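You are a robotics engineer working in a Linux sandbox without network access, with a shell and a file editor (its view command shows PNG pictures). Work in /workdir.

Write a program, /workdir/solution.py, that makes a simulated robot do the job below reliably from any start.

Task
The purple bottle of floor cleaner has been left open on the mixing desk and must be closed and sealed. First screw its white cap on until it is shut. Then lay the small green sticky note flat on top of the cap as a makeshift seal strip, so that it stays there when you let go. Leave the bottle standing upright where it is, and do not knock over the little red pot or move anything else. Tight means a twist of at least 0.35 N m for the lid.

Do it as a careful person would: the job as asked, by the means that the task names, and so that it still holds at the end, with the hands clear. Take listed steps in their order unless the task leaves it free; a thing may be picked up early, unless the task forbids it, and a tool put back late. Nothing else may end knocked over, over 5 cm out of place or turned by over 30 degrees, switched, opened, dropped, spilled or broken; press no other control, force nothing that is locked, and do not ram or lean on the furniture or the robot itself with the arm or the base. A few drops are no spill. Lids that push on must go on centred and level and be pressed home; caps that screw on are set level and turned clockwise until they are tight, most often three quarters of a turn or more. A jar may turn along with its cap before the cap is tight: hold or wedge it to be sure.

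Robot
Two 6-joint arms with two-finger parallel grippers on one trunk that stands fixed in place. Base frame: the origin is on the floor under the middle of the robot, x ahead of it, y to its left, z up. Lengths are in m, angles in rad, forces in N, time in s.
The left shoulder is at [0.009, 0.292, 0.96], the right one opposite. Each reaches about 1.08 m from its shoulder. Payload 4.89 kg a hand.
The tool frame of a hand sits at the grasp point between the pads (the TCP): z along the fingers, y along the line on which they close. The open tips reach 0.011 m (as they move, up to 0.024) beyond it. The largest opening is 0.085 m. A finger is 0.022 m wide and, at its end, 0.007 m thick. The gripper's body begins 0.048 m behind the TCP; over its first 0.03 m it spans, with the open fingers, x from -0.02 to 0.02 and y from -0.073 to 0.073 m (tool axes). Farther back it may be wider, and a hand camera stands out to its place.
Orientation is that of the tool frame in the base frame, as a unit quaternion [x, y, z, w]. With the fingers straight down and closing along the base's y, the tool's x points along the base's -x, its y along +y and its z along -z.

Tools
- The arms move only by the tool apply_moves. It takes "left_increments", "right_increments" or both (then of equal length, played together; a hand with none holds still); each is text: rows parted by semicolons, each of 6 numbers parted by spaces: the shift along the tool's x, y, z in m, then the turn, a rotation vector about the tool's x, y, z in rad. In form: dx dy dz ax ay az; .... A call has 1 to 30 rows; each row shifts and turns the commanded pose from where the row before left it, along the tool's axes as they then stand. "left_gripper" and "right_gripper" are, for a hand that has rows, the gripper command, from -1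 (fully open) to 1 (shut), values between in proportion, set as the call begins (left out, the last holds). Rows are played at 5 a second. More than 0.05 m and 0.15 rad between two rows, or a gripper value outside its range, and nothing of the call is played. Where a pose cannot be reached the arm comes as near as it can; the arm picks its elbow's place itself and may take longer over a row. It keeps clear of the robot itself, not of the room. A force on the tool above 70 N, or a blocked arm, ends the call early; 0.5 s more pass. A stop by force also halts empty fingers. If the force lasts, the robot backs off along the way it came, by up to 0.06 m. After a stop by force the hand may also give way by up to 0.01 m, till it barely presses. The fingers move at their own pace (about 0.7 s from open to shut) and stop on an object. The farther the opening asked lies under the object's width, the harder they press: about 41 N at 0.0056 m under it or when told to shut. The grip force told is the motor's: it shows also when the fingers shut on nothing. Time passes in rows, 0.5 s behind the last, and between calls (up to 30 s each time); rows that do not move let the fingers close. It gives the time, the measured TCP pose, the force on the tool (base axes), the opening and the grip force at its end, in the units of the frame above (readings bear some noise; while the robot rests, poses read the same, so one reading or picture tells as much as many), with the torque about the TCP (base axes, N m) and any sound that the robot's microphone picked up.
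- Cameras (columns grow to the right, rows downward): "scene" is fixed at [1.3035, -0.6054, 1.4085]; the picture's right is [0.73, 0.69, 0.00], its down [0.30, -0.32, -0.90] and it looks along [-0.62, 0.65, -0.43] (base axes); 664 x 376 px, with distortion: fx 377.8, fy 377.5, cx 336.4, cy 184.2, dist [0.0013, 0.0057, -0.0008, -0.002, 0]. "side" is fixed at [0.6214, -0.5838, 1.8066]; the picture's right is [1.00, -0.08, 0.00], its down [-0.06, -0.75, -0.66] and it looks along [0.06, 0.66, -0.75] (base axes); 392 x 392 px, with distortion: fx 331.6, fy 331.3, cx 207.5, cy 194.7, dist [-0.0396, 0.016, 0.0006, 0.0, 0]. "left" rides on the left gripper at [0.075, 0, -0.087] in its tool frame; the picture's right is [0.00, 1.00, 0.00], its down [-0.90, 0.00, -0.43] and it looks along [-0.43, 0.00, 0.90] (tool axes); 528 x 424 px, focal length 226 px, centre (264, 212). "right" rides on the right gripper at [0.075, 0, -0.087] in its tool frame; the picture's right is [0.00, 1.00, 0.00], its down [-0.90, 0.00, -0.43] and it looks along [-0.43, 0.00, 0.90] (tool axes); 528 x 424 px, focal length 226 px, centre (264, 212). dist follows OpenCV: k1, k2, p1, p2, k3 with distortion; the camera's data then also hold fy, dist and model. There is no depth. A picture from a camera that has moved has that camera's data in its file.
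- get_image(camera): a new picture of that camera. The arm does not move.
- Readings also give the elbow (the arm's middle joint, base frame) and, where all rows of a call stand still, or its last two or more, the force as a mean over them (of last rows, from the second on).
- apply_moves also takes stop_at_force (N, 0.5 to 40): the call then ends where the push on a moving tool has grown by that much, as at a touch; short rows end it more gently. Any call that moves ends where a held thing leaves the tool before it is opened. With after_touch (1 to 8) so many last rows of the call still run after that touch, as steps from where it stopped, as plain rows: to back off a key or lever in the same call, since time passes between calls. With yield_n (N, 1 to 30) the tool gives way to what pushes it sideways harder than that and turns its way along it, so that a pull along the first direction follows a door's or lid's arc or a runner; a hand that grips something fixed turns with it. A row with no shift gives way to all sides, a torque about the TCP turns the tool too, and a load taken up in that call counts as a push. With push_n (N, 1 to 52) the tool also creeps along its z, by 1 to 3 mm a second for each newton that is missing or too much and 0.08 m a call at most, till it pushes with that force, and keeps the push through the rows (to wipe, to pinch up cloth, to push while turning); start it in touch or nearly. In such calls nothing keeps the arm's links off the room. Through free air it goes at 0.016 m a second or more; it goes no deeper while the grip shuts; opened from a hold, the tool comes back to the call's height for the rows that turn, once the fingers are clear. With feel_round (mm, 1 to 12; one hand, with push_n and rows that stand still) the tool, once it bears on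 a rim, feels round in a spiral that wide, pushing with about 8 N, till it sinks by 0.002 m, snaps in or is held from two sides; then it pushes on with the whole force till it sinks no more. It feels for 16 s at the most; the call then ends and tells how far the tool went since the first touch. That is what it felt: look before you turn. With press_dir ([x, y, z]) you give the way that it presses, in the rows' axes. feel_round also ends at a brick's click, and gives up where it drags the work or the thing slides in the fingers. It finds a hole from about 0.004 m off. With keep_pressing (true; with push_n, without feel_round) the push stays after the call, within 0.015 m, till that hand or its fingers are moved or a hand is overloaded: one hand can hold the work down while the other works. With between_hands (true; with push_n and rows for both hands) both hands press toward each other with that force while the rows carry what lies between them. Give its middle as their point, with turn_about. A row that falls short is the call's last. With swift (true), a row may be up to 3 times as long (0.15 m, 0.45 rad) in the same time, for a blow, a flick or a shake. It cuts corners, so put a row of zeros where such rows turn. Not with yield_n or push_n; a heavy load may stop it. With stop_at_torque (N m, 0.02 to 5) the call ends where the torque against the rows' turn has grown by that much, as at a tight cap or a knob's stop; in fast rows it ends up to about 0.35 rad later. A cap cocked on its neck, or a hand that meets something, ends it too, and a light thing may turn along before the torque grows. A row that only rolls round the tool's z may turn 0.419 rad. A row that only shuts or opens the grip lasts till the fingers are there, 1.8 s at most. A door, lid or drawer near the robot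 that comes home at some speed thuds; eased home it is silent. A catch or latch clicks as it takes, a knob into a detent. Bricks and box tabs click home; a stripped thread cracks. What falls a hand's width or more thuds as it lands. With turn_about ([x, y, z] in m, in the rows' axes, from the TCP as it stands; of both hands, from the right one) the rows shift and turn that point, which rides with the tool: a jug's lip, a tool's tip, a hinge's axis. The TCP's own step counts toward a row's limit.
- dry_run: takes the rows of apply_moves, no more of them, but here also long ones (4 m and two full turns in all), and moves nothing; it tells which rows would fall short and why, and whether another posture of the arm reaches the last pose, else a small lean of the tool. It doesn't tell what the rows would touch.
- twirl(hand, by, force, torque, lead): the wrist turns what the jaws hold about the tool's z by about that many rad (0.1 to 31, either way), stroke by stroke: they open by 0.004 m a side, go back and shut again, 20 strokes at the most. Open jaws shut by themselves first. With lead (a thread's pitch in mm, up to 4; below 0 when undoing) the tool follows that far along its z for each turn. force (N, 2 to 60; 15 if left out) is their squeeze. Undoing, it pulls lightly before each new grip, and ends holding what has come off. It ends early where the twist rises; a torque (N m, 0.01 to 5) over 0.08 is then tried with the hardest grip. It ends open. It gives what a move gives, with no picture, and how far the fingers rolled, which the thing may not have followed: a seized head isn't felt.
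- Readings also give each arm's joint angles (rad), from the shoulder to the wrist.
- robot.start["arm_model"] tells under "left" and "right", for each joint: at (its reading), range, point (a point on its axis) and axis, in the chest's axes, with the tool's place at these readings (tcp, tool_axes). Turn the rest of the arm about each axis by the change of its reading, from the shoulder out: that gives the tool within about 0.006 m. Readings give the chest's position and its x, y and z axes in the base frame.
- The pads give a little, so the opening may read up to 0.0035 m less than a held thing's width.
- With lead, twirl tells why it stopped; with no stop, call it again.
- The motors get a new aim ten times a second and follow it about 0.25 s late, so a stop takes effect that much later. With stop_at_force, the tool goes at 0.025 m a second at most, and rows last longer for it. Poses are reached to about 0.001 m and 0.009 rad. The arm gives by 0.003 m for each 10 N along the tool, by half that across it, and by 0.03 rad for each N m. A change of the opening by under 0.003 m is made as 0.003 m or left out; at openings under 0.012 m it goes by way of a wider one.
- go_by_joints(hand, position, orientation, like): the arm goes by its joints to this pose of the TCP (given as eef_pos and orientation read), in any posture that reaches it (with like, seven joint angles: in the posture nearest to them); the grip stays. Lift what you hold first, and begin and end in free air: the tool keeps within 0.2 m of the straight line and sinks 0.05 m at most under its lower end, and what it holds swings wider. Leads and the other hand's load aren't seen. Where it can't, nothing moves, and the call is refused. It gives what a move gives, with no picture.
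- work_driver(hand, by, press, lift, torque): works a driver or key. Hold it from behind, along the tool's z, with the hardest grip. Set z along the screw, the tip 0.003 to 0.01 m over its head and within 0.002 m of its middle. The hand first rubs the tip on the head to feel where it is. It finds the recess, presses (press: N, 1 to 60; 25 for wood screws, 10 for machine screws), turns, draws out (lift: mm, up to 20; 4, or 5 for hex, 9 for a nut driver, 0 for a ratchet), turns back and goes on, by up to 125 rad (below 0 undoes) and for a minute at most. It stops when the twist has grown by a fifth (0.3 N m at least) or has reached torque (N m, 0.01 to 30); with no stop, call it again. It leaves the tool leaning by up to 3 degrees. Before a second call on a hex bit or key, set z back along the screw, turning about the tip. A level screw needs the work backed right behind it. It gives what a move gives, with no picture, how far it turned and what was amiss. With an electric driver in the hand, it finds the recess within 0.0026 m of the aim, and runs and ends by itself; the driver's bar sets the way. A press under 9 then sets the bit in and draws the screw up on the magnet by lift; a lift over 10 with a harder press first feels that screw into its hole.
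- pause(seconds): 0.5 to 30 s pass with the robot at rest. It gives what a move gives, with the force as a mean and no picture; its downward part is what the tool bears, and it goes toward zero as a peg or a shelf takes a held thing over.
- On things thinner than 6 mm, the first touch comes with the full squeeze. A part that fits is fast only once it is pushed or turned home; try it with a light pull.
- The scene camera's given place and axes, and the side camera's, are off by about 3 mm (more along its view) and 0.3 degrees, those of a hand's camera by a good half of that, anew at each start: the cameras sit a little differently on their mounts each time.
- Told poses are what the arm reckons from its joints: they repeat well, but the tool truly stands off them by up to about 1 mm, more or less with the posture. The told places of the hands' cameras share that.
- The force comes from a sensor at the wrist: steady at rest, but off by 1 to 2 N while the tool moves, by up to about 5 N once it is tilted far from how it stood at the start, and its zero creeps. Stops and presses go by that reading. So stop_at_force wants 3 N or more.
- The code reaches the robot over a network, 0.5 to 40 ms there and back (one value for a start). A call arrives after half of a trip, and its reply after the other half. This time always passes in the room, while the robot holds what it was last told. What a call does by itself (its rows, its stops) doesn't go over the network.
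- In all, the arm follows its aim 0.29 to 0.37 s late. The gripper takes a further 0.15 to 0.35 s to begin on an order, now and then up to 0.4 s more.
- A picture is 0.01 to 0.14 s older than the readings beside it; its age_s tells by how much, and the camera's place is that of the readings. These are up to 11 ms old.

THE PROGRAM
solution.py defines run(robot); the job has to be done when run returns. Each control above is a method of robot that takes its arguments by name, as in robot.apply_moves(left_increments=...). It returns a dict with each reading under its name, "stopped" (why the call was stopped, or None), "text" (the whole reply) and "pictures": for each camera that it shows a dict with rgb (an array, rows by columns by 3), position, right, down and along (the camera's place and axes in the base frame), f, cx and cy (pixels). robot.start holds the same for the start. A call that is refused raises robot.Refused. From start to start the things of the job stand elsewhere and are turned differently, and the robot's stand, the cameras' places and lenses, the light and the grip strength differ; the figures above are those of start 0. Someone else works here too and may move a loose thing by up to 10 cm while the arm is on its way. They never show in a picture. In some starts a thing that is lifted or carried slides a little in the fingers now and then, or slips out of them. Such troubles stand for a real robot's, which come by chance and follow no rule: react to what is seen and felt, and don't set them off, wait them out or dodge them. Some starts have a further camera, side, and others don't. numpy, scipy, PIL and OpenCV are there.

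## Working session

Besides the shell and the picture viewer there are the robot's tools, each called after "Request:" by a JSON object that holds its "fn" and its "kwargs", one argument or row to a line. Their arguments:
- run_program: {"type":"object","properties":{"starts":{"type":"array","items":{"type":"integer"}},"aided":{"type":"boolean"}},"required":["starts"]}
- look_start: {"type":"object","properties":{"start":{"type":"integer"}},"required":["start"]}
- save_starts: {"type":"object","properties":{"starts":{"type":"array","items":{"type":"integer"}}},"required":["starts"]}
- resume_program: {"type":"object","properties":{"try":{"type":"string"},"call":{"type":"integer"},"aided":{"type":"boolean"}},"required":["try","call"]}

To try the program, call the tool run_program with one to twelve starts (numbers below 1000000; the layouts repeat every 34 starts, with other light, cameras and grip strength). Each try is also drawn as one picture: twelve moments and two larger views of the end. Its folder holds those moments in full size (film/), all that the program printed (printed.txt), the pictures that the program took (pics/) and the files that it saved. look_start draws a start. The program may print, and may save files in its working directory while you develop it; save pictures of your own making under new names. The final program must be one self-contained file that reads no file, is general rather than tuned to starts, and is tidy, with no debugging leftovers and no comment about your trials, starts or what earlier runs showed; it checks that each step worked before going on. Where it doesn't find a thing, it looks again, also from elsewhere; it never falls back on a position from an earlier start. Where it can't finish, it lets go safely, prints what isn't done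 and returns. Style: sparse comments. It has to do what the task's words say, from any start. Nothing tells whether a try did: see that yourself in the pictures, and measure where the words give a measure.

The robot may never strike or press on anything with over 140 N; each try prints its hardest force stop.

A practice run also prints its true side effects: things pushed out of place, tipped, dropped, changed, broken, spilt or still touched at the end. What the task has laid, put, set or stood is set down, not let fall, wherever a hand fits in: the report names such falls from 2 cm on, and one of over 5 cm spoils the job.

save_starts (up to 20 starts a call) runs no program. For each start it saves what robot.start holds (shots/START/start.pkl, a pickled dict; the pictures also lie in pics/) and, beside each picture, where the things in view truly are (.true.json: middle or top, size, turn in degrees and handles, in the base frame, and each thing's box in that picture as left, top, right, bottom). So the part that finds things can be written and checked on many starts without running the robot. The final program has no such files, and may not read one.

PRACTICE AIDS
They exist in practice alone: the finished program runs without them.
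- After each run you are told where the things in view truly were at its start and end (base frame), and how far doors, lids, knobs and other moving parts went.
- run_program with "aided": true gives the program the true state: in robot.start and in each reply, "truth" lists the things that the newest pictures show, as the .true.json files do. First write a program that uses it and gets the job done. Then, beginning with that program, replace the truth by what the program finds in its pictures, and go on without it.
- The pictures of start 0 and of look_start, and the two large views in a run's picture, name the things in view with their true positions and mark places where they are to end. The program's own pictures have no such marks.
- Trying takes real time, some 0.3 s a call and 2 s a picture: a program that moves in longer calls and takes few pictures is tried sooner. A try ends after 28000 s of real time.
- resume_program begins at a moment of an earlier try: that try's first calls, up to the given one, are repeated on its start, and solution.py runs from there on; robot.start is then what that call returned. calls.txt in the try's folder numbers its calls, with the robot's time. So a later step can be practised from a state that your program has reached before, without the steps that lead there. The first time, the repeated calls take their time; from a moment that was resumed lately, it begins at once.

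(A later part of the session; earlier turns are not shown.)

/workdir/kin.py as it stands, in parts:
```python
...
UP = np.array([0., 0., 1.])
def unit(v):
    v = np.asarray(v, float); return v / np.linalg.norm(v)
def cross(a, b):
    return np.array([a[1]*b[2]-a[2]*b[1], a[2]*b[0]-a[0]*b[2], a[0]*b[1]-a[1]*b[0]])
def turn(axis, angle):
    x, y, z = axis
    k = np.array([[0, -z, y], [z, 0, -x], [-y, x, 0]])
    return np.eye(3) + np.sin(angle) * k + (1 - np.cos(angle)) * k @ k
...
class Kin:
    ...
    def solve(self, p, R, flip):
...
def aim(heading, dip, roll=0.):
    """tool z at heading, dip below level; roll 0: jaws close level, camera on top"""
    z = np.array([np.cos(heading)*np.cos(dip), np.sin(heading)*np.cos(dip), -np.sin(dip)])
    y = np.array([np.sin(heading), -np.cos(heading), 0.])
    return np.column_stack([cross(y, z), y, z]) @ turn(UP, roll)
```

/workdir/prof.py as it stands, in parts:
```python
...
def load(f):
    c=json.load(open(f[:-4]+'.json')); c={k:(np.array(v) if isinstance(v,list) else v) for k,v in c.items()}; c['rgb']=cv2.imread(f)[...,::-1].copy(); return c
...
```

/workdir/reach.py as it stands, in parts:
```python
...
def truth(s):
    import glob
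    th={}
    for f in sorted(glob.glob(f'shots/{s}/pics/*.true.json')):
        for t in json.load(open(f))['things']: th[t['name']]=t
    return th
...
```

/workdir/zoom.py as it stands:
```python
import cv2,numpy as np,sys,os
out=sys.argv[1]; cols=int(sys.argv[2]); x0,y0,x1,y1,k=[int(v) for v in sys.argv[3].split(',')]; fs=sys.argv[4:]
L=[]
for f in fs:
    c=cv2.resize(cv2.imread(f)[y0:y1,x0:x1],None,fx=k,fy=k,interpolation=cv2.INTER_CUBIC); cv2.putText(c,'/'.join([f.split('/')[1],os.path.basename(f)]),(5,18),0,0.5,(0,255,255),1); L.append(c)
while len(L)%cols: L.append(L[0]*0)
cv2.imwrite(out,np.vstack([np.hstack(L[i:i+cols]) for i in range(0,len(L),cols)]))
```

View /workdir/v/a.png

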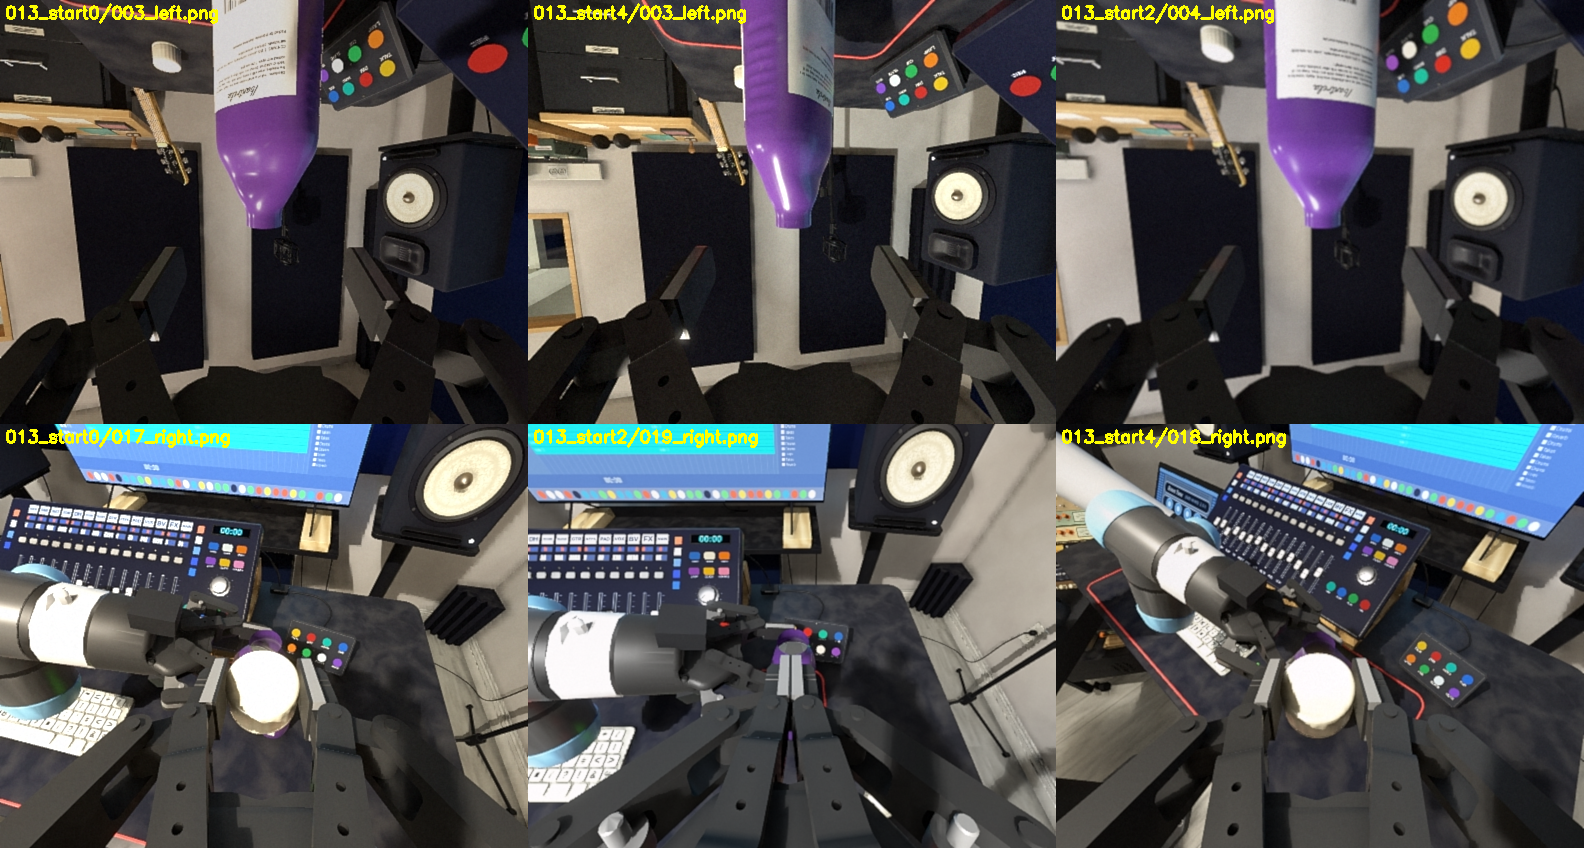

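```bash
cd /workdir; cat > reach4.py <<'EOF'
import pickle
from kin import *
from reach import truth
D=np.radians
def ok(K,p,R,f):
    q=K.solve(p,R,f); return q is not None and q[2]>0.2 and abs(q[5])<3.02 and abs(np.sin(q[4]))>0.15
def runs(hs):
    if not hs: return []
    o=[[hs[0],hs[0]]]
    for h in hs[1:]:
        if h==o[-1][1]+1: o[-1][1]=h
        else: o.append([h,h])
    return o
for s in [0,2,3,4,6,7,14,15,16,19,21,26,27,30,33]:
    d=pickle.load(open(f'shots/{s}/start.pkl','rb'));T=truth(s)
    KR,KL=Kin(d,'right'),Kin(d,'left')
    b=np.array(T['cleaner bottle']['centre']); c=np.array(T['lid']['centre'])
    out=[]
    for dip in (28,20,12):
        out.append(runs([h for h in range(-60,130) if ok(KR,np.r_[b[:2],1.095]-0.008*aim(D(h),D(dip))[:,2],aim(D(h),D(dip)),False)]))
    cp=runs([h for h in range(-90,130) if ok(KR,c+UP*.007-0.008*aim(D(h),D(28))[:,2],aim(D(h),D(28)),False)])
    print(s,'plane %.0f'%np.degrees(np.arctan2(b[1]+.42,b[0]-.06)),out,'cap',cp)
print(KR.lim)
EOF
python reach4.py; python zoom.py v/a.png 2 180,120,350,290,5 runs/012_start4/pics/003_right.png $(ls runs/013_start2/pics/019_right.png)
```

```text
0 plane 28 [[[0, 8], [32, 60]], [[-3, 4], [36, 62]], [[44, 60]]] cap [[-34, -4], [20, 74]]
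2 plane 26 [[[6, 6], [30, 49]], [[2, 3], [34, 53]], [[43, 51]]] cap [[-34, -4], [20, 74]]
3 plane 31 [[[-56, 10], [33, 111]], [[-56, 7], [36, 110]], [[-56, -1], [44, 108]]] cap [[-59, -3], [21, 93]]
4 plane 34 [[[-45, 14], [37, 109]], [[-47, 10], [40, 109]], [[-48, 2], [48, 108]]] cap [[-63, 0], [23, 100]]
6 plane 36 [[[-60, 15], [37, 129]], [[-60, 11], [40, 129]], [[-60, 4], [47, 126]]] cap [[-59, -3], [21, 93]]
7 plane 35 [[[-5, 15], [39, 80]], [[-6, 12], [43, 83]], [[-5, 3], [51, 79]]] cap [[-34, -4], [20, 74]]
14 plane 37 [[[-30, 17], [41, 105]], [[-32, 14], [44, 106]], [[-29, 6], [52, 107]]] cap [[-59, -3], [21, 93]]
15 plane 22 [[[-36, 2], [26, 83]], [[-37, -1], [29, 86]], [[-33, -10], [38, 88]]] cap [[-34, -4], [20, 74]]
16 plane 31 [[[-6, 11], [35, 71]], [[-7, 7], [39, 74]], [[-6, -1], [47, 71]]] cap [[-41, -1], [23, 85]]
19 plane 23 [[[-60, 2], [25, 103]], [[-60, -1], [29, 102]], [[-60, -9], [36, 100]]] cap [[-53, -5], [18, 86]]
21 plane 33 [[[-16, 14], [38, 87]], [[-16, 10], [41, 91]], [[-14, 2], [49, 91]]] cap [[-41, -1], [23, 85]]
26 plane 25 [[[-60, 4], [27, 112]], [[-60, 1], [30, 111]], [[-60, -7], [38, 108]]] cap [[-53, -5], [18, 86]]
27 plane -9 [[[-60, -35], [-21, 129]], [[-60, -37], [-19, -14], [-3, 129]], [[-60, -41], [3, 129]]] cap [[-90, -56], [-38, 129]]
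30 plane 21 [[[-60, 0], [23, 98]], [[-60, -3], [27, 97]], [[-60, -11], [35, 96]]] cap [[-53, -5], [18, 85]]
33 plane 30 [[[-21, 10], [34, 86]], [[-22, 7], [38, 89]], [[-19, -2], [46, 91]]] cap [[-63, 0], [23, 100]]
[[-2.96706  2.96706]
 [-1.65806  1.95477]
 [ 0.03491  2.86234]
 [-1.15192  4.76475]
 [-2.96706  2.96706]
 [-3.05433  3.05433]]
```

View /workdir/v/a.png

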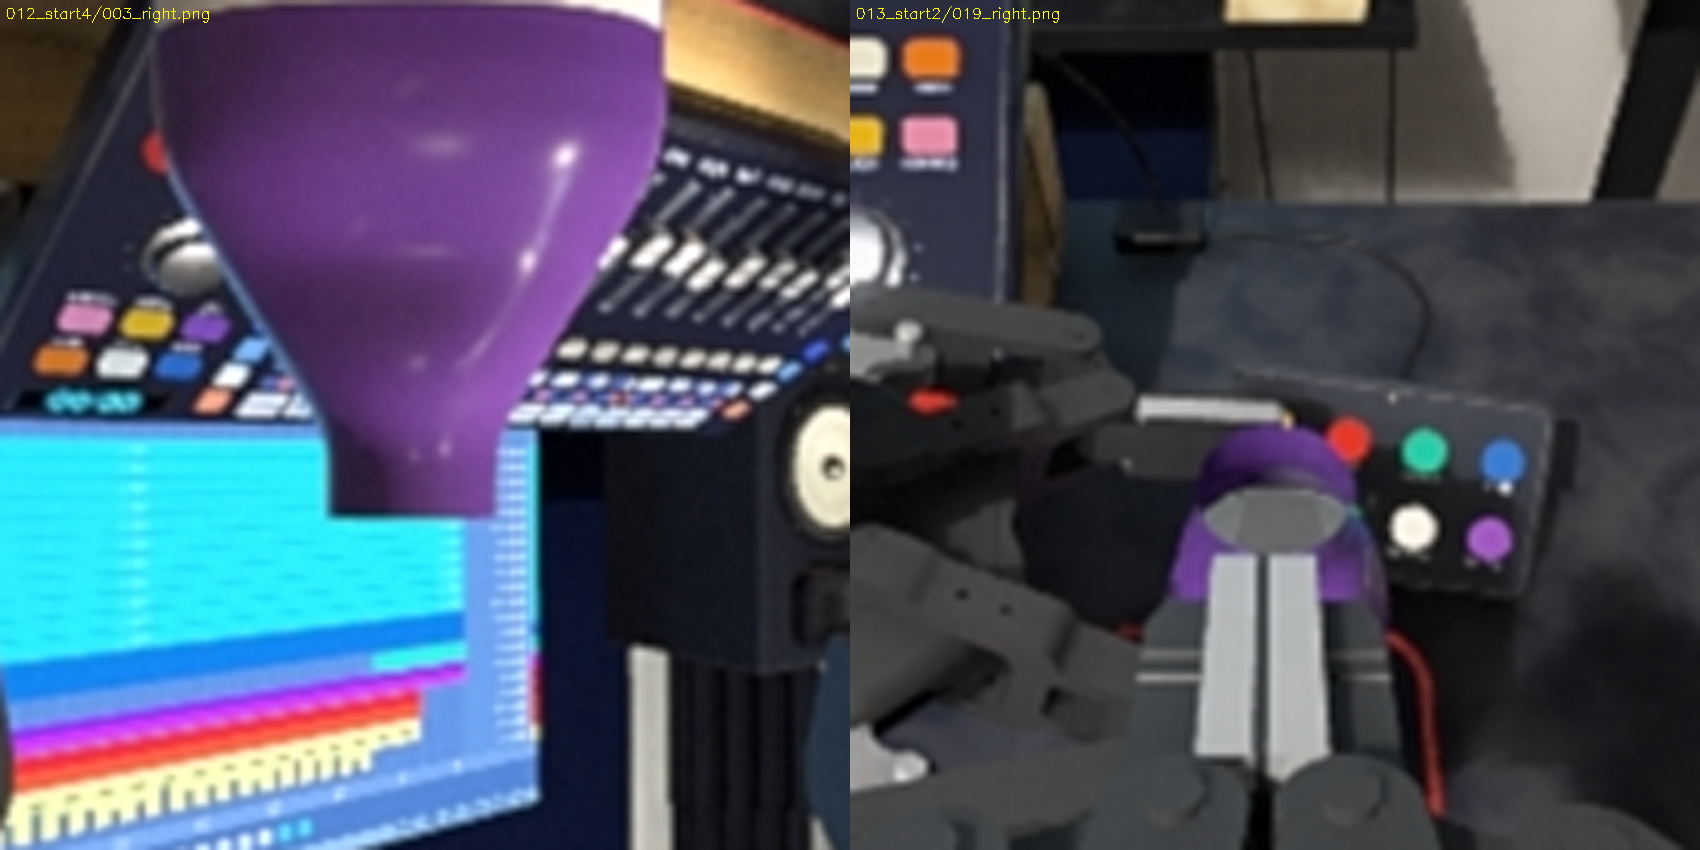

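```bash
cd /workdir; cat > arm.py <<'EOF'
import time, pickle, cv2
D = np.radians
class Arm:
    def __init__(self, robot, side):
        self.robot, self.side, self.kin = robot, side, Kin(robot.start, side)
        self.read(robot.start); self.cp, self.cR = self.p, self.R
        self.home = self.p, self.R
    def read(self, r):
        s = self.side; self.last = r
        self.p = np.array(r[s + '_eef_pos']); self.R = Rot.from_quat(r[s + '_orientation']).as_matrix()
        self.F = np.array(r.get(s + '_mean force', r[s + '_ft_force'])); self.T = np.array(r[s + '_ft_torque'])
        self.gap = r[s + '_finger_gap']; self.q = np.array(r[s + '_joint angles'])[[0, 1, 3, 4, 5, 6]]
        return r
    def reaches(self, p, R, flip=False):
        q = self.kin.solve(p, R, flip)
        return q is not None and q[2] > 0.2 and abs(q[5]) < 3.02 and abs(np.sin(q[4])) > 0.2
    def play(self, poses, gap=None, **kw):
        if gap is not None: kw[self.side + '_gripper'] = float(np.clip(1 - gap / 0.0425, -1, 1))
        for i in range(0, len(poses), 30):
            rows, p, R = [], self.cp, self.cR
            for p1, R1 in poses[i:i + 30]:
                rows.append(np.r_[R.T @ (p1 - p), Rot.from_matrix(R.T @ R1).as_rotvec()]); p, R = p1, R1
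            kw[self.side + '_increments'] = '; '.join(' '.join('%.6f' % v for v in r) for r in rows)
            r = self.read(self.robot.apply_moves(**kw))
            if r['stopped'] or any('out of reach' in k for k in r):
                self.cp, self.cR = self.p, self.R
                return False
            self.cp, self.cR = p, R
        return True
    def path(self, p, R=None, step=0.04, rot=0.12):
        R = self.cR if R is None else R
        w = Rot.from_matrix(self.cR.T @ R).as_rotvec()
        n = int(max(1, np.ceil(np.linalg.norm(p - self.cp) / step), np.ceil(np.linalg.norm(w) / rot)))
        return [(self.cp + (p - self.cp) * i / n, self.cR @ Rot.from_rotvec(w * i / n).as_matrix()) for i in range(1, n + 1)]
    def line(self, p, R=None, step=0.04, rot=0.12, rest=0, **kw):
        P = self.path(p, R, step, rot)
        return self.play(P + P[-1:] * rest, **kw)
    def shift(self, v, **kw): return self.line(self.cp + v, **kw)
    def jaws(self, gap): return self.play([(self.cp, self.cR)], gap=gap)
    def rest(self, n=2, **kw): return self.play([(self.cp, self.cR)] * n, **kw)
    def swing(self, c, axis, angle, n, shift=np.zeros(3), rest=0, **kw):
        P = [(c + turn(axis, angle * i / n) @ (self.cp - c) + shift * i / n, turn(axis, angle * i / n) @ self.cR) for i in range(1, n + 1)]
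        return self.play(P + P[-1:] * rest, **kw)
    def travel(self, p, R, flip=False):
        q = self.q
        for p1, R1 in self.path(p, R):
            q1 = self.kin.solve(p1, R1, flip)
            if q1 is None or np.abs(q1 - q).max() > 0.5: break
            q = q1
        else:
            return self.line(p, R)
        print('by joints', self.side)
        q = self.kin.solve(p, R, flip)
        self.read(self.robot.go_by_joints(hand=self.side, position=[float(v) for v in p], orientation=[float(v) for v in Rot.from_matrix(R).as_quat()], like=[float(v) for v in np.insert(q, 2, 0)]))
        self.cp, self.cR = p, R
    def look(self, tag=''):
        r = self.robot.get_image(camera=self.side)
        LOG.append((tag, r['pictures'][self.side], r.get('truth'), self.p, self.R))
        return r
LOG = []
def tr(r, name):
    for t in r['truth']:
        if t['name'] == name: return t
def state(robot, names=('lid','cleaner bottle'), cam='scene'):
    r = robot.get_image(camera=cam)
    o = [t and (t['centre'], t['yaw'], t['tilt']) for t in [tr(r,n) for n in names]]
    print('      ', o); return o
Arm.show = lambda s, tag: print(tag, s.last['time_s'], 'p', s.p, 'e', ((s.p-s.cp)*1000).round(1), 'h %.1f dip %.1f' % (np.degrees(np.arctan2(s.R[1,2], s.R[0,2])), np.degrees(np.arcsin(-s.R[2,2]))), 'F', s.F, 'T', s.T, 'gap', s.gap, s.last[s.side+'_gripper_force'], (s.last['stopped'] or '')[:70], {k: v for k, v in s.last.items() if k not in s.robot.start and k != 'truth' and 'allow' not in k and 'mean' not in k and 'stopped' not in k} or '')
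np.set_printoptions(precision=4, suppress=True)
EOF
cat > e7.py <<'EOF'
def run(robot):
    try: job(robot)
    finally: pickle.dump(LOG, open('log.pkl', 'wb'))
def job(robot):
    A = Arm(robot, 'right'); L = Arm(robot, 'left')
    cap = np.array(tr(robot.start, 'lid')['centre']); bot = np.array(tr(robot.start, 'cleaner bottle')['centre'])
    rng = np.random.default_rng(int(bot[0] * 1000))
    def get(r, name, old):
        t = tr(r, name); return old if t is None else np.array(t['centre'])
    for k in range(3):
        rim = bot + UP * 0.109
        hl = np.arctan2(*(rim - L.kin.pt[0])[1::-1]) - D(8)
        R = aim(hl, D(17), np.pi); z = R[:, 2]
        p = rim - UP * 0.028 - 0.004 * z
        if k == 0: L.travel(p - 0.15 * z + UP * 0.12, R)
        L.line(p - 0.15 * z + UP * 0.05, R); L.look('neck far')
        L.line(p - 0.08 * z + UP * 0.02, R); b = get(L.look('neck near'), 'cleaner bottle', bot)
        moved = np.linalg.norm(b - bot) > 0.003; bot = b
        if not moved: break
        print('bottle moved')
    L.line(p - 0.05 * z); L.line(p, step=0.01, stop_at_force=5); L.jaws(0); L.show('hold')
    dip = D(28)
    for k in range(4):
        away = np.arctan2(*(cap - bot)[1::-1])
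        hs = [h for h in range(-20, 76) if all(A.reaches(cap + UP * u - d * aim(D(h), dip)[:, 2], aim(D(h), dip)) for u, d in [(0, 0), (0.3, 0.14)]) and A.kin.solve(cap, aim(D(h), dip), False)[5] > 0]
        h = min(hs[3:-3], key=lambda h: abs(D(h) - away - D(90)))
        R = aim(D(h), dip); z = R[:, 2]
        p = cap + UP * 0.007 - 0.008 * z
        A.travel(p - 0.13 * z + UP * 0.25, R)
        A.line(p - 0.13 * z + UP * 0.02, R, gap=0.065); A.look('cap far')
        A.line(p - 0.05 * z, R); c = get(A.look('cap near'), 'lid', cap)
        moved = np.linalg.norm(c - cap) > 0.003; cap = c
        if moved: print('cap moved'); continue
        A.line(p, R, step=0.015); A.jaws(0); A.show('grip'); A.look('cap held')
        A.line(p + UP * 0.05, R, step=0.02); A.show('lift')
        A.line(np.r_[A.cp[:2], rim[2] + 0.05] - z * 0.03); A.show('up')
        if A.gap > 0.03: break
        cap = get(A.look('lost'), 'lid', cap); print('lost', cap)
    hs = [h for h in range(int(np.degrees(hl)) + 58, 100) if A.reaches(rim + UP * 0.02 - 0.008 * aim(D(h), dip)[:, 2], aim(D(h), dip)) and A.kin.solve(rim, aim(D(h), dip), False)[5] > 0]
    h0 = min(hs[-1], hs[0] + 55); h1 = max(hs[0], h0 - 45); print('range', hs[0], hs[-1], h1, h0)
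    R = aim(D(h0), dip); z = R[:, 2]; u = unit(np.r_[z[:2], 0])
    A.line(rim + UP * 0.05 - u * 0.13, R); A.show('carry')
    A.line(rim - UP * 0.01 - u * 0.13, R); A.look('neck far')
    A.line(rim + UP * 0.0 - u * 0.08, R); r = A.look('neck near')
    inhand = get(r, 'lid', None) - A.p; bot = get(r, 'cleaner bottle', bot); rim = bot + UP * 0.109
    print('inhand', A.R.T @ inhand, tr(r, 'lid')['tilt'])
    a = rng.uniform(0, 6.28); err = 0.003 * np.array([np.cos(a), np.sin(a), 0]); print('err', err)
    A.line(rim + UP * 0.04 - u * 0.06)
    A.line(rim + UP * 0.035 - inhand + err, step=0.02, rest=2); A.show('over'); F0 = A.F
    A.shift(-UP * 0.032, step=0.003, stop_at_force=5); A.show('down'); state(robot)
    if A.p[2] + inhand[2] > rim[2] + 0.014:
        A.rest(3, push_n=10, feel_round=5, press_dir=[float(v) for v in -A.cR[2]]); A.show('felt'); print(A.last['text'][:600]); state(robot)
    A.line(np.r_[A.cp[:2], A.p[2]]); A.cp = A.p
    A.jaws(0.055); A.show('open'); r = A.look('cap on'); c = get(r, 'lid', None); print(c, tr(r, 'lid')['tilt'])
    total = 0
    pose = lambda h, dz=0: (c + UP * (0.0075 - dz - total / 360 * 0.004) - 0.008 * aim(D(h), dip)[:, 2], aim(D(h), dip))
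    A.line(*pose(h0), rest=2); b0 = A.F, A.T
    A.swing(c, UP, D(h1 - h0), 7, rest=2); b1 = A.F, A.T; A.look('cap on h1'); print('base', b0, b1)
    for k in range(25):
        A.play([pose(h) for h in np.linspace(h1, h0, 8)[1:]]); A.jaws(0); h = h0; tz = 0
        while h > h1:
            d = min(h - h1, 10 if tz < 0.15 else 4); total += d
            press = 0.003 if total < 240 else 0.008
            A.play([pose(h - d * i / 3, press) for i in (1, 2, 3, 3)]); h -= d
            w = (h0 - h) / (h0 - h1); F = A.F - (1 - w) * b0[0] - w * b1[0]
            tz = (A.T - (1 - w) * b0[1] - w * b1[1] + cross(A.p - c, F))[2]
            print('%d:%.2f' % (total, tz), end=' ')
            if tz > 0.6 or total > 300: break
        print('F', F.round(1), 'z %.4f' % A.p[2], A.gap, 'left', A.last['left_ft_force'], A.last['left_ft_torque'][2])
        A.line(*pose(h)); A.jaws(0.055)
        if tz > 0.6 or total > 300: break
    state(robot)
    A.line(A.cp - 0.1 * A.cR[:, 2] + UP * 0.02); A.look('cap done'); A.line(A.cp + UP * 0.1); A.travel(*A.home)
    L.jaws(0.085); L.shift(-0.09 * L.cR[:, 2]); L.look('cap side'); L.shift(UP * 0.15 - 0.05 * L.cR[:, 2]); L.travel(*L.home)
EOF
cat kin.py arm.py e7.py > solution.py
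```

```text
(no output)
```

Request:
{"fn": "run_program", "kwargs": {
  "starts": [2,0,27,30],
  "aided": true
}}

```text
start 2: the program crashed; ended at 45 s after 34 calls; force stops 1, the hardest at 70 N; side effects: floor cleaner is still touched; picture: runs/016_start2/film.png
truly, at the start (base frame, m): cleaner bottle middle [1.015, 0.039, 0.968], turned 40.0 degrees; sticky note middle [0.806, 0.113, 0.894], turned -45.0 degrees; lid middle [1.032, -0.141, 0.853], turned -45.0 degrees
truly, at the end (base frame, m): cleaner bottle middle [1.021, 0.036, 0.969], turned 43.0 degrees; sticky note middle [0.806, 0.113, 0.894], turned -45.0 degrees; lid middle [0.991, -0.162, 0.853], turned -45.0 degrees; controller record button middle [1.016, 0.216, 0.956], slid to -0.0 (shut 0.0, open 0.003); keypad dim button middle [1.142, 0.12, 0.902], slid to -0.0 (shut 0.0, open 0.003); keypad talk button middle [1.124, 0.146, 0.902], slid to -0.0 (shut 0.0, open 0.003); keypad mono button middle [1.161, 0.094, 0.902], slid to -0.0 (shut 0.0, open 0.003); controller play button middle [0.996, 0.235, 0.956], slid to -0.0 (shut 0.0, open 0.003); keypad cue button middle [1.125, 0.108, 0.875], slid to -0.0 (shut 0.0, open 0.003); keypad sub button middle [1.179, 0.068, 0.902], slid to -0.0 (shut 0.0, open 0.003); keypad slate button middle [1.144, 0.082, 0.875], slid to -0.0 (shut 0.0, open 0.003); keypad mute button middle [1.162, 0.056, 0.875], slid to -0.0 (shut 0.0, open 0.003); jog wheel middle [1.025, 0.269, 0.986], turned to 0.0 degrees (shut 0.0, open 270.0); controller stop button middle [0.976, 0.255, 0.956], slid to -0.0 (shut 0.0, open 0.003); controller bounce button middle [1.074, 0.278, 1.007], slid to -0.0 (shut 0.0, open 0.003); talkback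 keypad middle [1.158, 0.111, 0.881], turned -55.0 degrees
truly, parts that move: controller play button slides from 0 (shut) to 3 (open) mm: -0 at the start, -0 to -0 on the way, -0 at the end; controller record button slides from 0 (shut) to 3 (open) mm: -0 at the start, -0 to -0 on the way, -0 at the end; controller stop button slides from 0 (shut) to 3 (open) mm: -0 at the start, -0 to -0 on the way, -0 at the end; jog wheel turns from 0 (shut) to 270 (open) degrees: 0 at the start, 0 to 0 on the way, 0 at the end; controller rewind button slides from 0 (shut) to 3 (open) mm: -0 at the start, -0 to -0 on the way, -0 at the end; master fader slides from 0 (shut) to 85 (open) mm: 42.5 at the start, 42.5 to 42.5 on the way, 42.5 at the end; controller click button slides from 0 (shut) to 3 (open) mm: -0 at the start, -0 to -0 on the way, -0 at the end; controller bounce button slides from 0 (shut) to 3 (open) mm: -0 at the start, -0 to -0 on the way, -0 at the end
hold 12.0 p [1.0109 0.0405 1.0537] e [-0.8 -0.4  3.5] h -29.5 dip 16.5 F [1.23 0.21 2.79] T [-0.16 -0.25  0.  ] gap 0.0576 27.3  
grip 24.4 p [ 1.0247 -0.1426  0.864 ] e [-0.8  1.2  0.2] h 23.0 dip 28.0 F [ 2.07  0.91 -0.06] T [-0.06  0.13  0.02] gap 0.039 28.5  
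lift 25.7 p [ 1.0252 -0.1429  0.913 ] e [-0.3  0.9 -0.8] h 23.0 dip 28.0 F [ 2.2  0.9 -0.6] T [-0.05  0.1  -0.04] gap 0.039 28.6  
up 27.6 p [ 1.0008 -0.154   1.1409] e [-0.3  0.1 -0.2] h 23.0 dip 28.0 F [ 1.8  1.6 -0.1] T [-0.11  0.11 -0.11] gap 0.039 0.8  
range 30 48 30 48
carry 28.8 p [ 0.9867 -0.1347  1.1382] e [0. 0. 0.] h 27.6 dip 28.0 F [ 1.9  1.1 -0.4] T [-0.07  0.08 -0.04] gap 0.0 23.4 stopped in row 1 (right hand): the held thing left the tool; the comma {'heard': 'thud'}
inhand [-0.2383  0.1158  0.0308] 0
err [-0.0028  0.0012  0.    ]
over 34.4 p [0.9758 0.0614 1.1969] e [0. 0. 0.] h 47.6 dip 28.0 F [ 2.9  0.9 -0.6] T [0.01 0.13 0.16] gap 0.0 23.6  {'right hand out of reach, approached as far as the arm can': 'row 6 (row 6: joint 3 at its end (1 is at the shoulder); short by 0.011 m and 0.0 rad)'}
down 37.3 p [0.9761 0.0614 1.1646] e [ 0.3  0.  -0.3] h 47.6 dip 27.9 F [ 2.2  0.9 -0.6] T [0.   0.08 0.12] gap 0.0 23.7  
       [([0.991, -0.162, 0.853], -45.0, 0), ([1.015, 0.038, 0.968], 39.0, 0)]
open 39.9 p [0.9766 0.0614 1.1643] e [ 0.5  0.  -0.2] h 47.6 dip 27.9 F [ 2.32  0.95 -0.71] T [-0.01  0.08  0.1 ] gap 0.055 0.0  
[ 0.991 -0.162  0.853] 0
base (array([3.6, 0.3, 1.8]), array([-0.02,  0.06,  0.06])) (array([-25.07,  -1.55,   1.17]), array([0.  , 0.32, 1.07]))
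Traceback (most recent call last):
  File "solution.py", line 141, in run
    try: job(robot)
         ~~~^^^^^^^
  File "solution.py", line 199, in job
    A.play([pose(h) for h in np.linspace(h1, h0, 8)[1:]]); A.jaws(0); h = h0; tz = 0
    ~~~~~~^^^^^^^^^^^^^^^^^^^^^^^^^^^^^^^^^^^^^^^^^^^^^^^
  File "solution.py", line 94, in play
    r = self.read(self.robot.apply_moves(**kw))
                  ~~~~~~~~~~~~~~~~~~~~~~^^^^^^
Refused: row 1 steps farther than a row can; nothing moved

start 0: the program ran to its end; ended at 89 s after 59 calls; force stops 1, the hardest at 70 N; side effects: none; picture: runs/016_start0/film.png
truly, at the start (base frame, m): cleaner bottle middle [0.987, 0.063, 0.968], turned 92.0 degrees; sticky note middle [0.806, 0.113, 0.894], turned -45.0 degrees; lid middle [1.032, -0.141, 0.853], turned -45.0 degrees
truly, at the end (base frame, m): cleaner bottle middle [0.983, 0.065, 0.968], turned 87.0 degrees; sticky note middle [0.806, 0.113, 0.894], turned -45.0 degrees; lid middle [0.983, 0.065, 1.086], turned -43.0 degrees
truly, parts that move: controller stop button slides from 0 (shut) to 3 (open) mm: -0 at the start, -0 to -0 on the way, -0 at the end; controller play button slides from 0 (shut) to 3 (open) mm: -0 at the start, -0 to -0 on the way, -0 at the end; controller rewind button slides from 0 (shut) to 3 (open) mm: -0 at the start, -0 to -0 on the way, -0 at the end; jog wheel turns from 0 (shut) to 270 (open) degrees: 0 at the start, 0 to 0 on the way, 0 at the end; controller record button slides from 0 (shut) to 3 (open) mm: -0 at the start, -0 to -0 on the way, -0 at the end; master fader slides from 0 (shut) to 85 (open) mm: 42.5 at the start, 42.3 to 42.5 on the way, 42.3 at the end; reverb fader slides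 from 0 (shut) to 85 (open) mm: 25.5 at the start, 25.5 to 25.5 on the way, 25.5 at the end; controller loop button slides from 0 (shut) to 3 (open) mm: -0 at the start, -0 to -0 on the way, -0 at the end
24 38.4  
grip 24.8 p [ 1.0243 -0.1448  0.8635] e [-1.2 -1.  -0.3] h 22.7 dip 27.9 F [-0.94  2.07 -0.28] T [-0.12 -0.14 -0.19] gap 0.0392 40.7  
lift 26.1 p [ 1.0245 -0.1446  0.9136] e [-1.  -0.8 -0.2] h 22.7 dip 27.9 F [-1.   2.1  0.4] T [-0.16 -0.08 -0.23] gap 0.0392 40.7  
up 28.0 p [ 1.0002 -0.1556  1.1403] e [-0.9 -1.5 -0.8] h 22.7 dip 27.9 F [-1.   2.  -0.1] T [-0.14 -0.14 -0.22] gap 0.0392 40.7  
range 32 59 32 59
carry 29.9 p [ 0.9195 -0.0495  1.1271] e [-0.5 -1.1  0.1] h 58.7 dip 28.1 F [-0.5  1.1  1. ] T [-0.19  0.   -0.03] gap 0.0392 40.4  
inhand [-0.0042  0.0007  0.0131] 0
err [ 0.0014 -0.0026  0.    ]
over 35.0 p [0.9811 0.0527 1.122 ] e [-0.8 -0.8  0.1] h 59.0 dip 28.1 F [0.23 1.22 1.33] T [-0.22  0.02 -0.04] gap 0.0392 40.1  
down 36.7 p [0.9807 0.0528 1.1147] e [0. 0. 0.] h 59.0 dip 28.1 F [0.2 1.5 2.1] T [-0.18 -0.01 -0.03] gap 0.0392 40.7 stopped in row 6 (right hand): the force on the tool changed by as muc 
       [([0.986, 0.061, 1.104], -9.0, 0), ([0.986, 0.064, 0.968], 96.0, 0)]
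felt 44.8 p [0.9797 0.0563 1.0968] e [0. 0. 0.] h 58.9 dip 27.7 F [-0.48  1.37  7.64] T [-0.25  0.03 -0.07] gap 0.0392 39.7 stopped in row 3 (right hand): it sank and bears again, or is held fro {'the right tool went since the first touch': [-0.0012, 0.0038, -0.0173]}
time_s: 44.8
left_eef_pos: [0.9828, 0.0642, 1.0665]
left_orientation: [0.203, 0.77, -0.151, 0.586]
left_ft_force: [1.9, -2.0, 1.1]
left_mean force: [2.61, -1.88, 6.53]
left_ft_torque: [-0.24, -0.39, -0.09]
left_finger_gap: 0.042
left_gripper_force: 26.3
left_joint angles: [0.147, 1.002, 0.0, 0.974, 3.257, 1.22, -0.106]
left_elbow: [0.413, 0.3608, 1.189]
right_eef_pos: [0.9797, 0.0563, 1.0968]
right_orientation: [0.744, 0.423, 0.451, -0.253]
right_ft_force: [-1.4, 1.4, 2.4]
right_mean force: [-0.48, 1.37, 7.64]
right_ft_torque: [-0.25, 0.03, -0.07]
right_finger_gap: 0.0392
right_gripper_force: 
       [([0.985, 0.064, 1.087], -9.0, 0), ([0.986, 0.065, 0.968], 97.0, 0)]
open 47.0 p [0.9822 0.0545 1.0967] e [ 2.7 -1.7 -0.1] h 58.8 dip 27.7 F [6.18 1.31 4.86] T [-0.21  0.17 -0.15] gap 0.054 0.0  
[0.982 0.064 1.087] 1
base (array([ 7.44, -0.22,  5.07]), array([-0.14,  0.16, -0.01])) (array([ -6.92, -15.17,   3.09]), array([0.03, 0.06, 1.51]))
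10:-1.12 20:-1.17 27:-2.40 F [ 8.1  4.8 13.2] z 1.0992 0.0392 left [4.6, 13.8, -17.1] 0.62
37:-0.49 47:-1.50 54:0.76 F [13.  -0.7 17. ] z 1.0987 0.0392 left [-2.0, 14.0, -18.2] -2.36
       [([0.983, 0.066, 1.086], -44.0, 0), ([0.983, 0.065, 0.968], 87.0, 0)]

start 27: the program crashed; ended at 48 s after 38 calls; force stops 0; side effects: floor cleaner is still touched; floor cleaner/cap is still touched; picture: runs/016_start27/film.png
truly, at the start (base frame, m): cleaner bottle middle [0.472, -0.484, 0.968], turned -168.0 degrees; sticky note middle [0.55, -0.39, 0.894], turned -90.0 degrees; lid middle [0.53, -0.73, 0.853], turned -90.0 degrees; computer keyboard middle [0.562, -0.147, 0.851], turned -90.0 degrees; computer mouse middle [0.57, 0.12, 0.861], turned -90.0 degrees
truly, at the end (base frame, m): cleaner bottle middle [0.471, -0.483, 0.968], turned -167.0 degrees; sticky note middle [0.55, -0.39, 0.894], turned -90.0 degrees; lid middle [0.471, -0.482, 1.086], turned -64.0 degrees; earplug pot middle [0.55, -0.39, 0.869], turned -90.0 degrees; controller record button middle [0.77, -0.466, 0.956], slid to -0.0 (shut 0.0, open 0.003); controller play button middle [0.77, -0.438, 0.956], slid to -0.0 (shut 0.0, open 0.003); controller stop button middle [0.77, -0.41, 0.956], slid to -0.0 (shut 0.0, open 0.003); controller rewind button middle [0.77, -0.382, 0.956], slid to -0.0 (shut 0.0, open 0.003); master fader middle [0.779, -0.343, 0.965], slid to 0.0424 (shut 0.0, open 0.085); reverb fader middle [0.764, -0.315, 0.956], slid to 0.0254 (shut 0.0, open 0.085); jog wheel middle [0.815, -0.435, 0.986], turned to 0.0 degrees (shut 0.0, open 270.0); desk mat middle [0.582, -0.213, 0.842], turned -90.0 degrees; backing fader middle [0.773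, -0.288, 0.961], slid to 0.0356 (shut 0.0, open 0.085); keypad lamp button middle [0.777, -0.588, 0.875], slid to -0.0 (shut 0.0, open 0.003); keypad talk button middle [0.798, -0.592, 0.902], slid to -0.0 (shut 0.0, open 0.003); keypad cue button middle [0.772, -0.62, 0.875], slid to -0.0 (shut 0.0, open 0.003)
truly, parts that move: reverb fader slides from 0 (shut) to 85 (open) mm: 25.5 at the start, 25.4 to 25.5 on the way, 25.4 at the end; master fader slides from 0 (shut) to 85 (open) mm: 42.5 at the start, 42.4 to 42.5 on the way, 42.4 at the end; controller rewind button slides from 0 (shut) to 3 (open) mm: -0 at the start, -0 to -0 on the way, -0 at the end; backing fader slides from 0 (shut) to 85 (open) mm: 35.7 at the start, 35.6 to 35.7 on the way, 35.6 at the end; controller stop button slides from 0 (shut) to 3 (open) mm: -0 at the start, -0 to -0 on the way, -0 at the end; vocal fader slides from 0 (shut) to 85 (open) mm: 42.5 at the start, 42.5 to 42.5 on the way, 42.5 at the end; controller play button slides from 0 (shut) to 3 (open) mm: -0 at the start, -0 to -0 on the way, -0 at the end; pad fader slides from 0 (shut) to 85 (open) mm: 38.2 at the start, 38.2 to 38.2 on the way, 38.2 at the end
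 e [-0.1  0.6  0.2] h 39.9 dip 28.2 F [-1.38  0.6  -2.16] T [ 0.12 -0.35 -0.22] gap 0.0393 34.9  
down 34.7 p [ 0.4631 -0.4881  1.115 ] e [0. 0. 0.] h 39.9 dip 28.1 F [-1.2  0.9 -1.5] T [ 0.11 -0.33 -0.2 ] gap 0.0393 34.6 stopped in row 5 (right hand): the force on the tool changed by as muc 
       [([0.469, -0.484, 1.104], -62.0, 0), ([0.471, -0.483, 0.968], -167.0, 0)]
felt 39.9 p [ 0.4649 -0.4871  1.0975] e [0. 0. 0.] h 39.9 dip 27.9 F [-1.62  1.27  3.25] T [ 0.07 -0.28 -0.2 ] gap 0.0393 34.3 stopped in row 3 (right hand): it sank and bears again, or is held fro {'the right tool went since the first touch': [0.0019, 0.001, -0.0173]}
time_s: 39.9
left_eef_pos: [0.4702, -0.4798, 1.0651]
left_orientation: [0.48, 0.635, -0.36, 0.487]
left_ft_force: [2.6, -2.3, 3.9]
left_mean force: [3.52, -2.94, 7.97]
left_ft_torque: [0.04, 0.06, -0.18]
left_finger_gap: 0.0446
left_gripper_force: 20.9
left_joint angles: [0.922, 1.002, 0.0, 0.974, 3.26, 1.222, -0.112]
left_elbow: [0.271, 0.13, 1.189]
right_eef_pos: [0.4649, -0.4871, 1.0975]
right_orientation: [0.805, 0.294, 0.485, -0.175]
right_ft_force: [-0.7, 1.2, -1.1]
right_mean force: [-1.62, 1.27, 3.25]
right_ft_torque: [0.07, -0.28, -0.2]
right_finger_gap: 0.0393
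right_gripper_force: 34
       [([0.471, -0.483, 1.087], -62.0, 0), ([0.471, -0.483, 0.968], -167.0, 0)]
open 42.1 p [ 0.4667 -0.4881  1.0983] e [ 1.8 -1.1  0.8] h 39.7 dip 27.8 F [ 1.38 -0.36 -0.33] T [ 0.21 -0.31 -0.27] gap 0.0545 0.1  
[ 0.469 -0.482  1.087] 1
base (array([ 3.92, -0.73,  0.54]), array([ 0.18, -0.37, -0.39])) (array([-1.6, -0.2, -0.3]), array([ 0.01, -0.33, -0.23]))
Traceback (most recent call last):
  File "solution.py", line 141, in run
    try: job(robot)
         ~~~^^^^^^^
  File "solution.py", line 203, in job
    A.play([pose(h - d * i / 3, press) for i in (1, 2, 3, 3)]); h -= d
    ~~~~~~^^^^^^^^^^^^^^^^^^^^^^^^^^^^^^^^^^^^^^^^^^^^^^^^^^^^
  File "solution.py", line 94, in play
    r = self.read(self.robot.apply_moves(**kw))
                  ~~~~~~~~~~~~~~~~~~~~~~^^^^^^
Refused: row 1 steps farther than a row can; nothing moved

start 30: the program ran to its end; ended at 185 s after 126 calls; force stops 1, the hardest at 70 N; side effects: none; picture: runs/016_start30/film.png
truly, at the start (base frame, m): cleaner bottle middle [0.889, -0.109, 0.968], turned 22.0 degrees; sticky note middle [0.771, 0.078, 0.894], turned -45.0 degrees; lid middle [0.997, -0.176, 0.853], turned -45.0 degrees; computer keyboard middle [0.607, 0.258, 0.851], turned -45.0 degrees
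truly, at the end (base frame, m): cleaner bottle middle [0.885, -0.109, 0.968], turned 3.0 degrees; sticky note middle [0.77, 0.078, 0.894], turned -45.0 degrees; lid middle [0.885, -0.109, 1.084], turned 74.0 degrees; computer keyboard middle [0.607, 0.258, 0.851], turned -45.0 degrees; desk mat middle [0.668, 0.226, 0.842], turned -45.0 degrees; hat fader middle [0.674, 0.477, 0.956], slid to 0.0251 (shut 0.0, open 0.085); overhead fader middle [0.718, 0.443, 0.96], slid to 0.0336 (shut 0.0, open 0.085); tom fader middle [0.701, 0.465, 0.962], slid to 0.0378 (shut 0.0, open 0.085); room fader middle [0.739, 0.425, 0.961], slid to 0.0353 (shut 0.0, open 0.085); computer mouse middle [0.424, 0.453, 0.861], turned -45.0 degrees; bass fader middle [0.762, 0.41, 0.965], slid to 0.0421 (shut 0.0, open 0.085)
truly, parts that move: controller record button slides from 0 (shut) to 3 (open) mm: -0 at the start, -0 to -0 on the way, -0 at the end; controller play button slides from 0 (shut) to 3 (open) mm: -0 at the start, -0 to -0 on the way, -0 at the end; controller stop button slides from 0 (shut) to 3 (open) mm: -0 at the start, -0 to -0 on the way, -0 at the end; controller rewind button slides from 0 (shut) to 3 (open) mm: -0 at the start, -0 to -0 on the way, -0 at the end; jog wheel turns from 0 (shut) to 270 (open) degrees: 0 at the start, 0 to 0 on the way, 0 at the end; master fader slides from 0 (shut) to 85 (open) mm: 42.5 at the start, 42.1 to 42.5 on the way, 42.1 at the end; reverb fader slides from 0 (shut) to 85 (open) mm: 25.5 at the start, 25.1 to 25.5 on the way, 25.1 at the end; backing fader slides from 0 (shut) to 85 (open) mm: 35.7 at the start, 35.3 to 35.7 on the way, 35.3 at the end
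 0.0391 23.5  
down 33.1 p [ 0.89   -0.1135  1.1155] e [0. 0. 0.] h 78.0 dip 28.0 F [ 2.  -2.5 -0.6] T [0.37 0.08 0.31] gap 0.0391 24.5 stopped in row 6 (right hand): the force on the tool changed by as muc 
       [([0.891, -0.107, 1.104], -25.0, 0), ([0.888, -0.109, 0.968], 21.0, 0)]
felt 39.6 p [ 0.8867 -0.1146  1.0981] e [0. 0. 0.] h 78.0 dip 27.6 F [ 2.   -2.2   4.84] T [0.39 0.18 0.35] gap 0.0391 23.2 stopped in row 3 (right hand): it sank and bears again, or is held fro {'the right tool went since the first touch': [-0.0025, -0.0013, -0.0174]}
time_s: 39.6
left_eef_pos: [0.8859, -0.1078, 1.0628]
left_orientation: [0.277, 0.75, -0.203, 0.565]
left_ft_force: [3.1, 0.3, 3.7]
left_mean force: [3.58, 0.59, 7.42]
left_ft_torque: [-0.26, -0.16, -0.26]
left_finger_gap: 0.0464
left_gripper_force: 14.1
left_joint angles: [0.349, 0.977, 0.0, 1.023, 3.269, 1.236, -0.11]
left_elbow: [0.389, 0.293, 1.1978]
right_eef_pos: [0.8867, -0.1146, 1.0981]
right_orientation: [0.664, 0.539, 0.403, -0.325]
right_ft_force: [-0.1, -2.6, -1.6]
right_mean force: [2.0, -2.2, 4.84]
right_ft_torque: [0.39, 0.18, 0.35]
right_finger_gap: 0.0391
right_gripper_force: 2
       [([0.888, -0.108, 1.087], -25.0, 0), ([0.888, -0.109, 0.968], 21.0, 0)]
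open 42.4 p [ 0.8875 -0.1145  1.0971] e [ 0.7  0.2 -1. ] h 77.8 dip 27.5 F [ 3.49 -1.31 -1.  ] T [0.43 0.15 0.27] gap 0.0543 0.1  
[ 0.887 -0.108  1.087] 0
base (array([ 5.69, -1.05, -0.69]), array([0.4 , 0.09, 0.24])) (array([ 0.66, -4.33,  0.84]), array([0.13, 0.24, 0.64]))
10:0.08 20:0.02 30:-0.04 40:-0.14 45:-0.18 F [ 1.6  2.9 -1.6] z 1.0987 0.0391 left [1.1, 2.6, -1.5] -0.39
55:0.47 59:0.42 63:0.41 67:0.34 71:0.07 81:0.25 85:0.11 90:-0.79 F [ 6.9  4.4 12.5] z 1.1003 0.0391 left [-1.2, 2.3, -4.2] 0.34
100:0.18 104:0.19 108:0.36 112:0.40 116:0.32 120:0.18 124:0.15 134:0.25 135:0.11 F [3.1 6.5 7.7] z 1.1000 0.0391 left [-0.1, -1.4, 6.4] -0.78
145:0.42 149:0.41 153:0.38 157:0.15 167:0.27 171:0.22 175:0.13 180:-0.55 F [ 6.9  4.1 15.4] z 1.1010 0.0391 left [-2.3, 2.1, -2.3] -0.12
190:0.33 194:0.41 198:0.39 202:0.39 206:0.29 210:0.11 220:0.13 225:0.11 F [ 6.5  5.3 10.1] z 1.0999 0.0388 left [-3.8, 0.1, 5.0] -0.8
235:0.38 239:0.41 243:0.28 247:0.21 251:0.14 261:0.19 265:0.01 270:-0.13 F [ 4.4  3.4 -1. ] z 1.0983 0.0391 left [1.7, 1.2, 0.5] -0.41
280:0.42 284:0.34 288:0.28 292:0.20 296:0.28 300:0.35 304:0.39 F [ 5.7  3.1 18.9] z 1.0974 0.0388 left [-1.7, 1.5, -0.4] -0.87
       [([0.885, -0.109, 1.084], 74.0, 0), ([0.885, -0.109, 0.968], 3.0, 0)]
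```

```bash
cd /workdir; cat > e8.py <<'EOF'
def run(robot):
    A = Arm(robot, 'right'); L = Arm(robot, 'left')
    bot = np.array(tr(robot.start, 'cleaner bottle')['centre'])
    rim = bot + UP * 0.109
    hl = np.arctan2(*(rim - L.kin.pt[0])[1::-1]) - D(8)
    R = aim(hl, D(17), np.pi); z = R[:, 2]
    p = rim - UP * 0.036 - 0.004 * z
    L.travel(p - 0.15 * z + UP * 0.12, R)
    L.line(p - 0.08 * z + UP * 0.02, R)
    L.line(p - 0.05 * z); L.line(p, step=0.01, stop_at_force=5); L.rest(); F0 = L.F
    def sh(tag):
        t = tr(robot.get_image(camera='scene'), 'cleaner bottle')
        print(tag, L.last['time_s'], 'd', ((L.p - p) * 1000).round(1), 'F', (L.F - F0).round(1), 'gap', L.gap, L.last['left_gripper_force'], t['centre'][:2], t['yaw'], t['tilt'])
    print('theta', (np.degrees(hl) - tr(robot.start, 'cleaner bottle')['yaw'] + 90) % 180 - 90)
    L.jaws(0); sh('shut')
    L.jaws(L.gap); sh('set')
    L.rest(10, push_n=20, press_dir=[float(v) for v in -L.cR[2]], keep_pressing=True); sh('press')
    for k in range(4):
        for i in range(5): A.rest(25)
        L.read(A.last); sh('wait')
EOF
cat kin.py arm.py e8.py > solution.py
```

```text
(no output)
```

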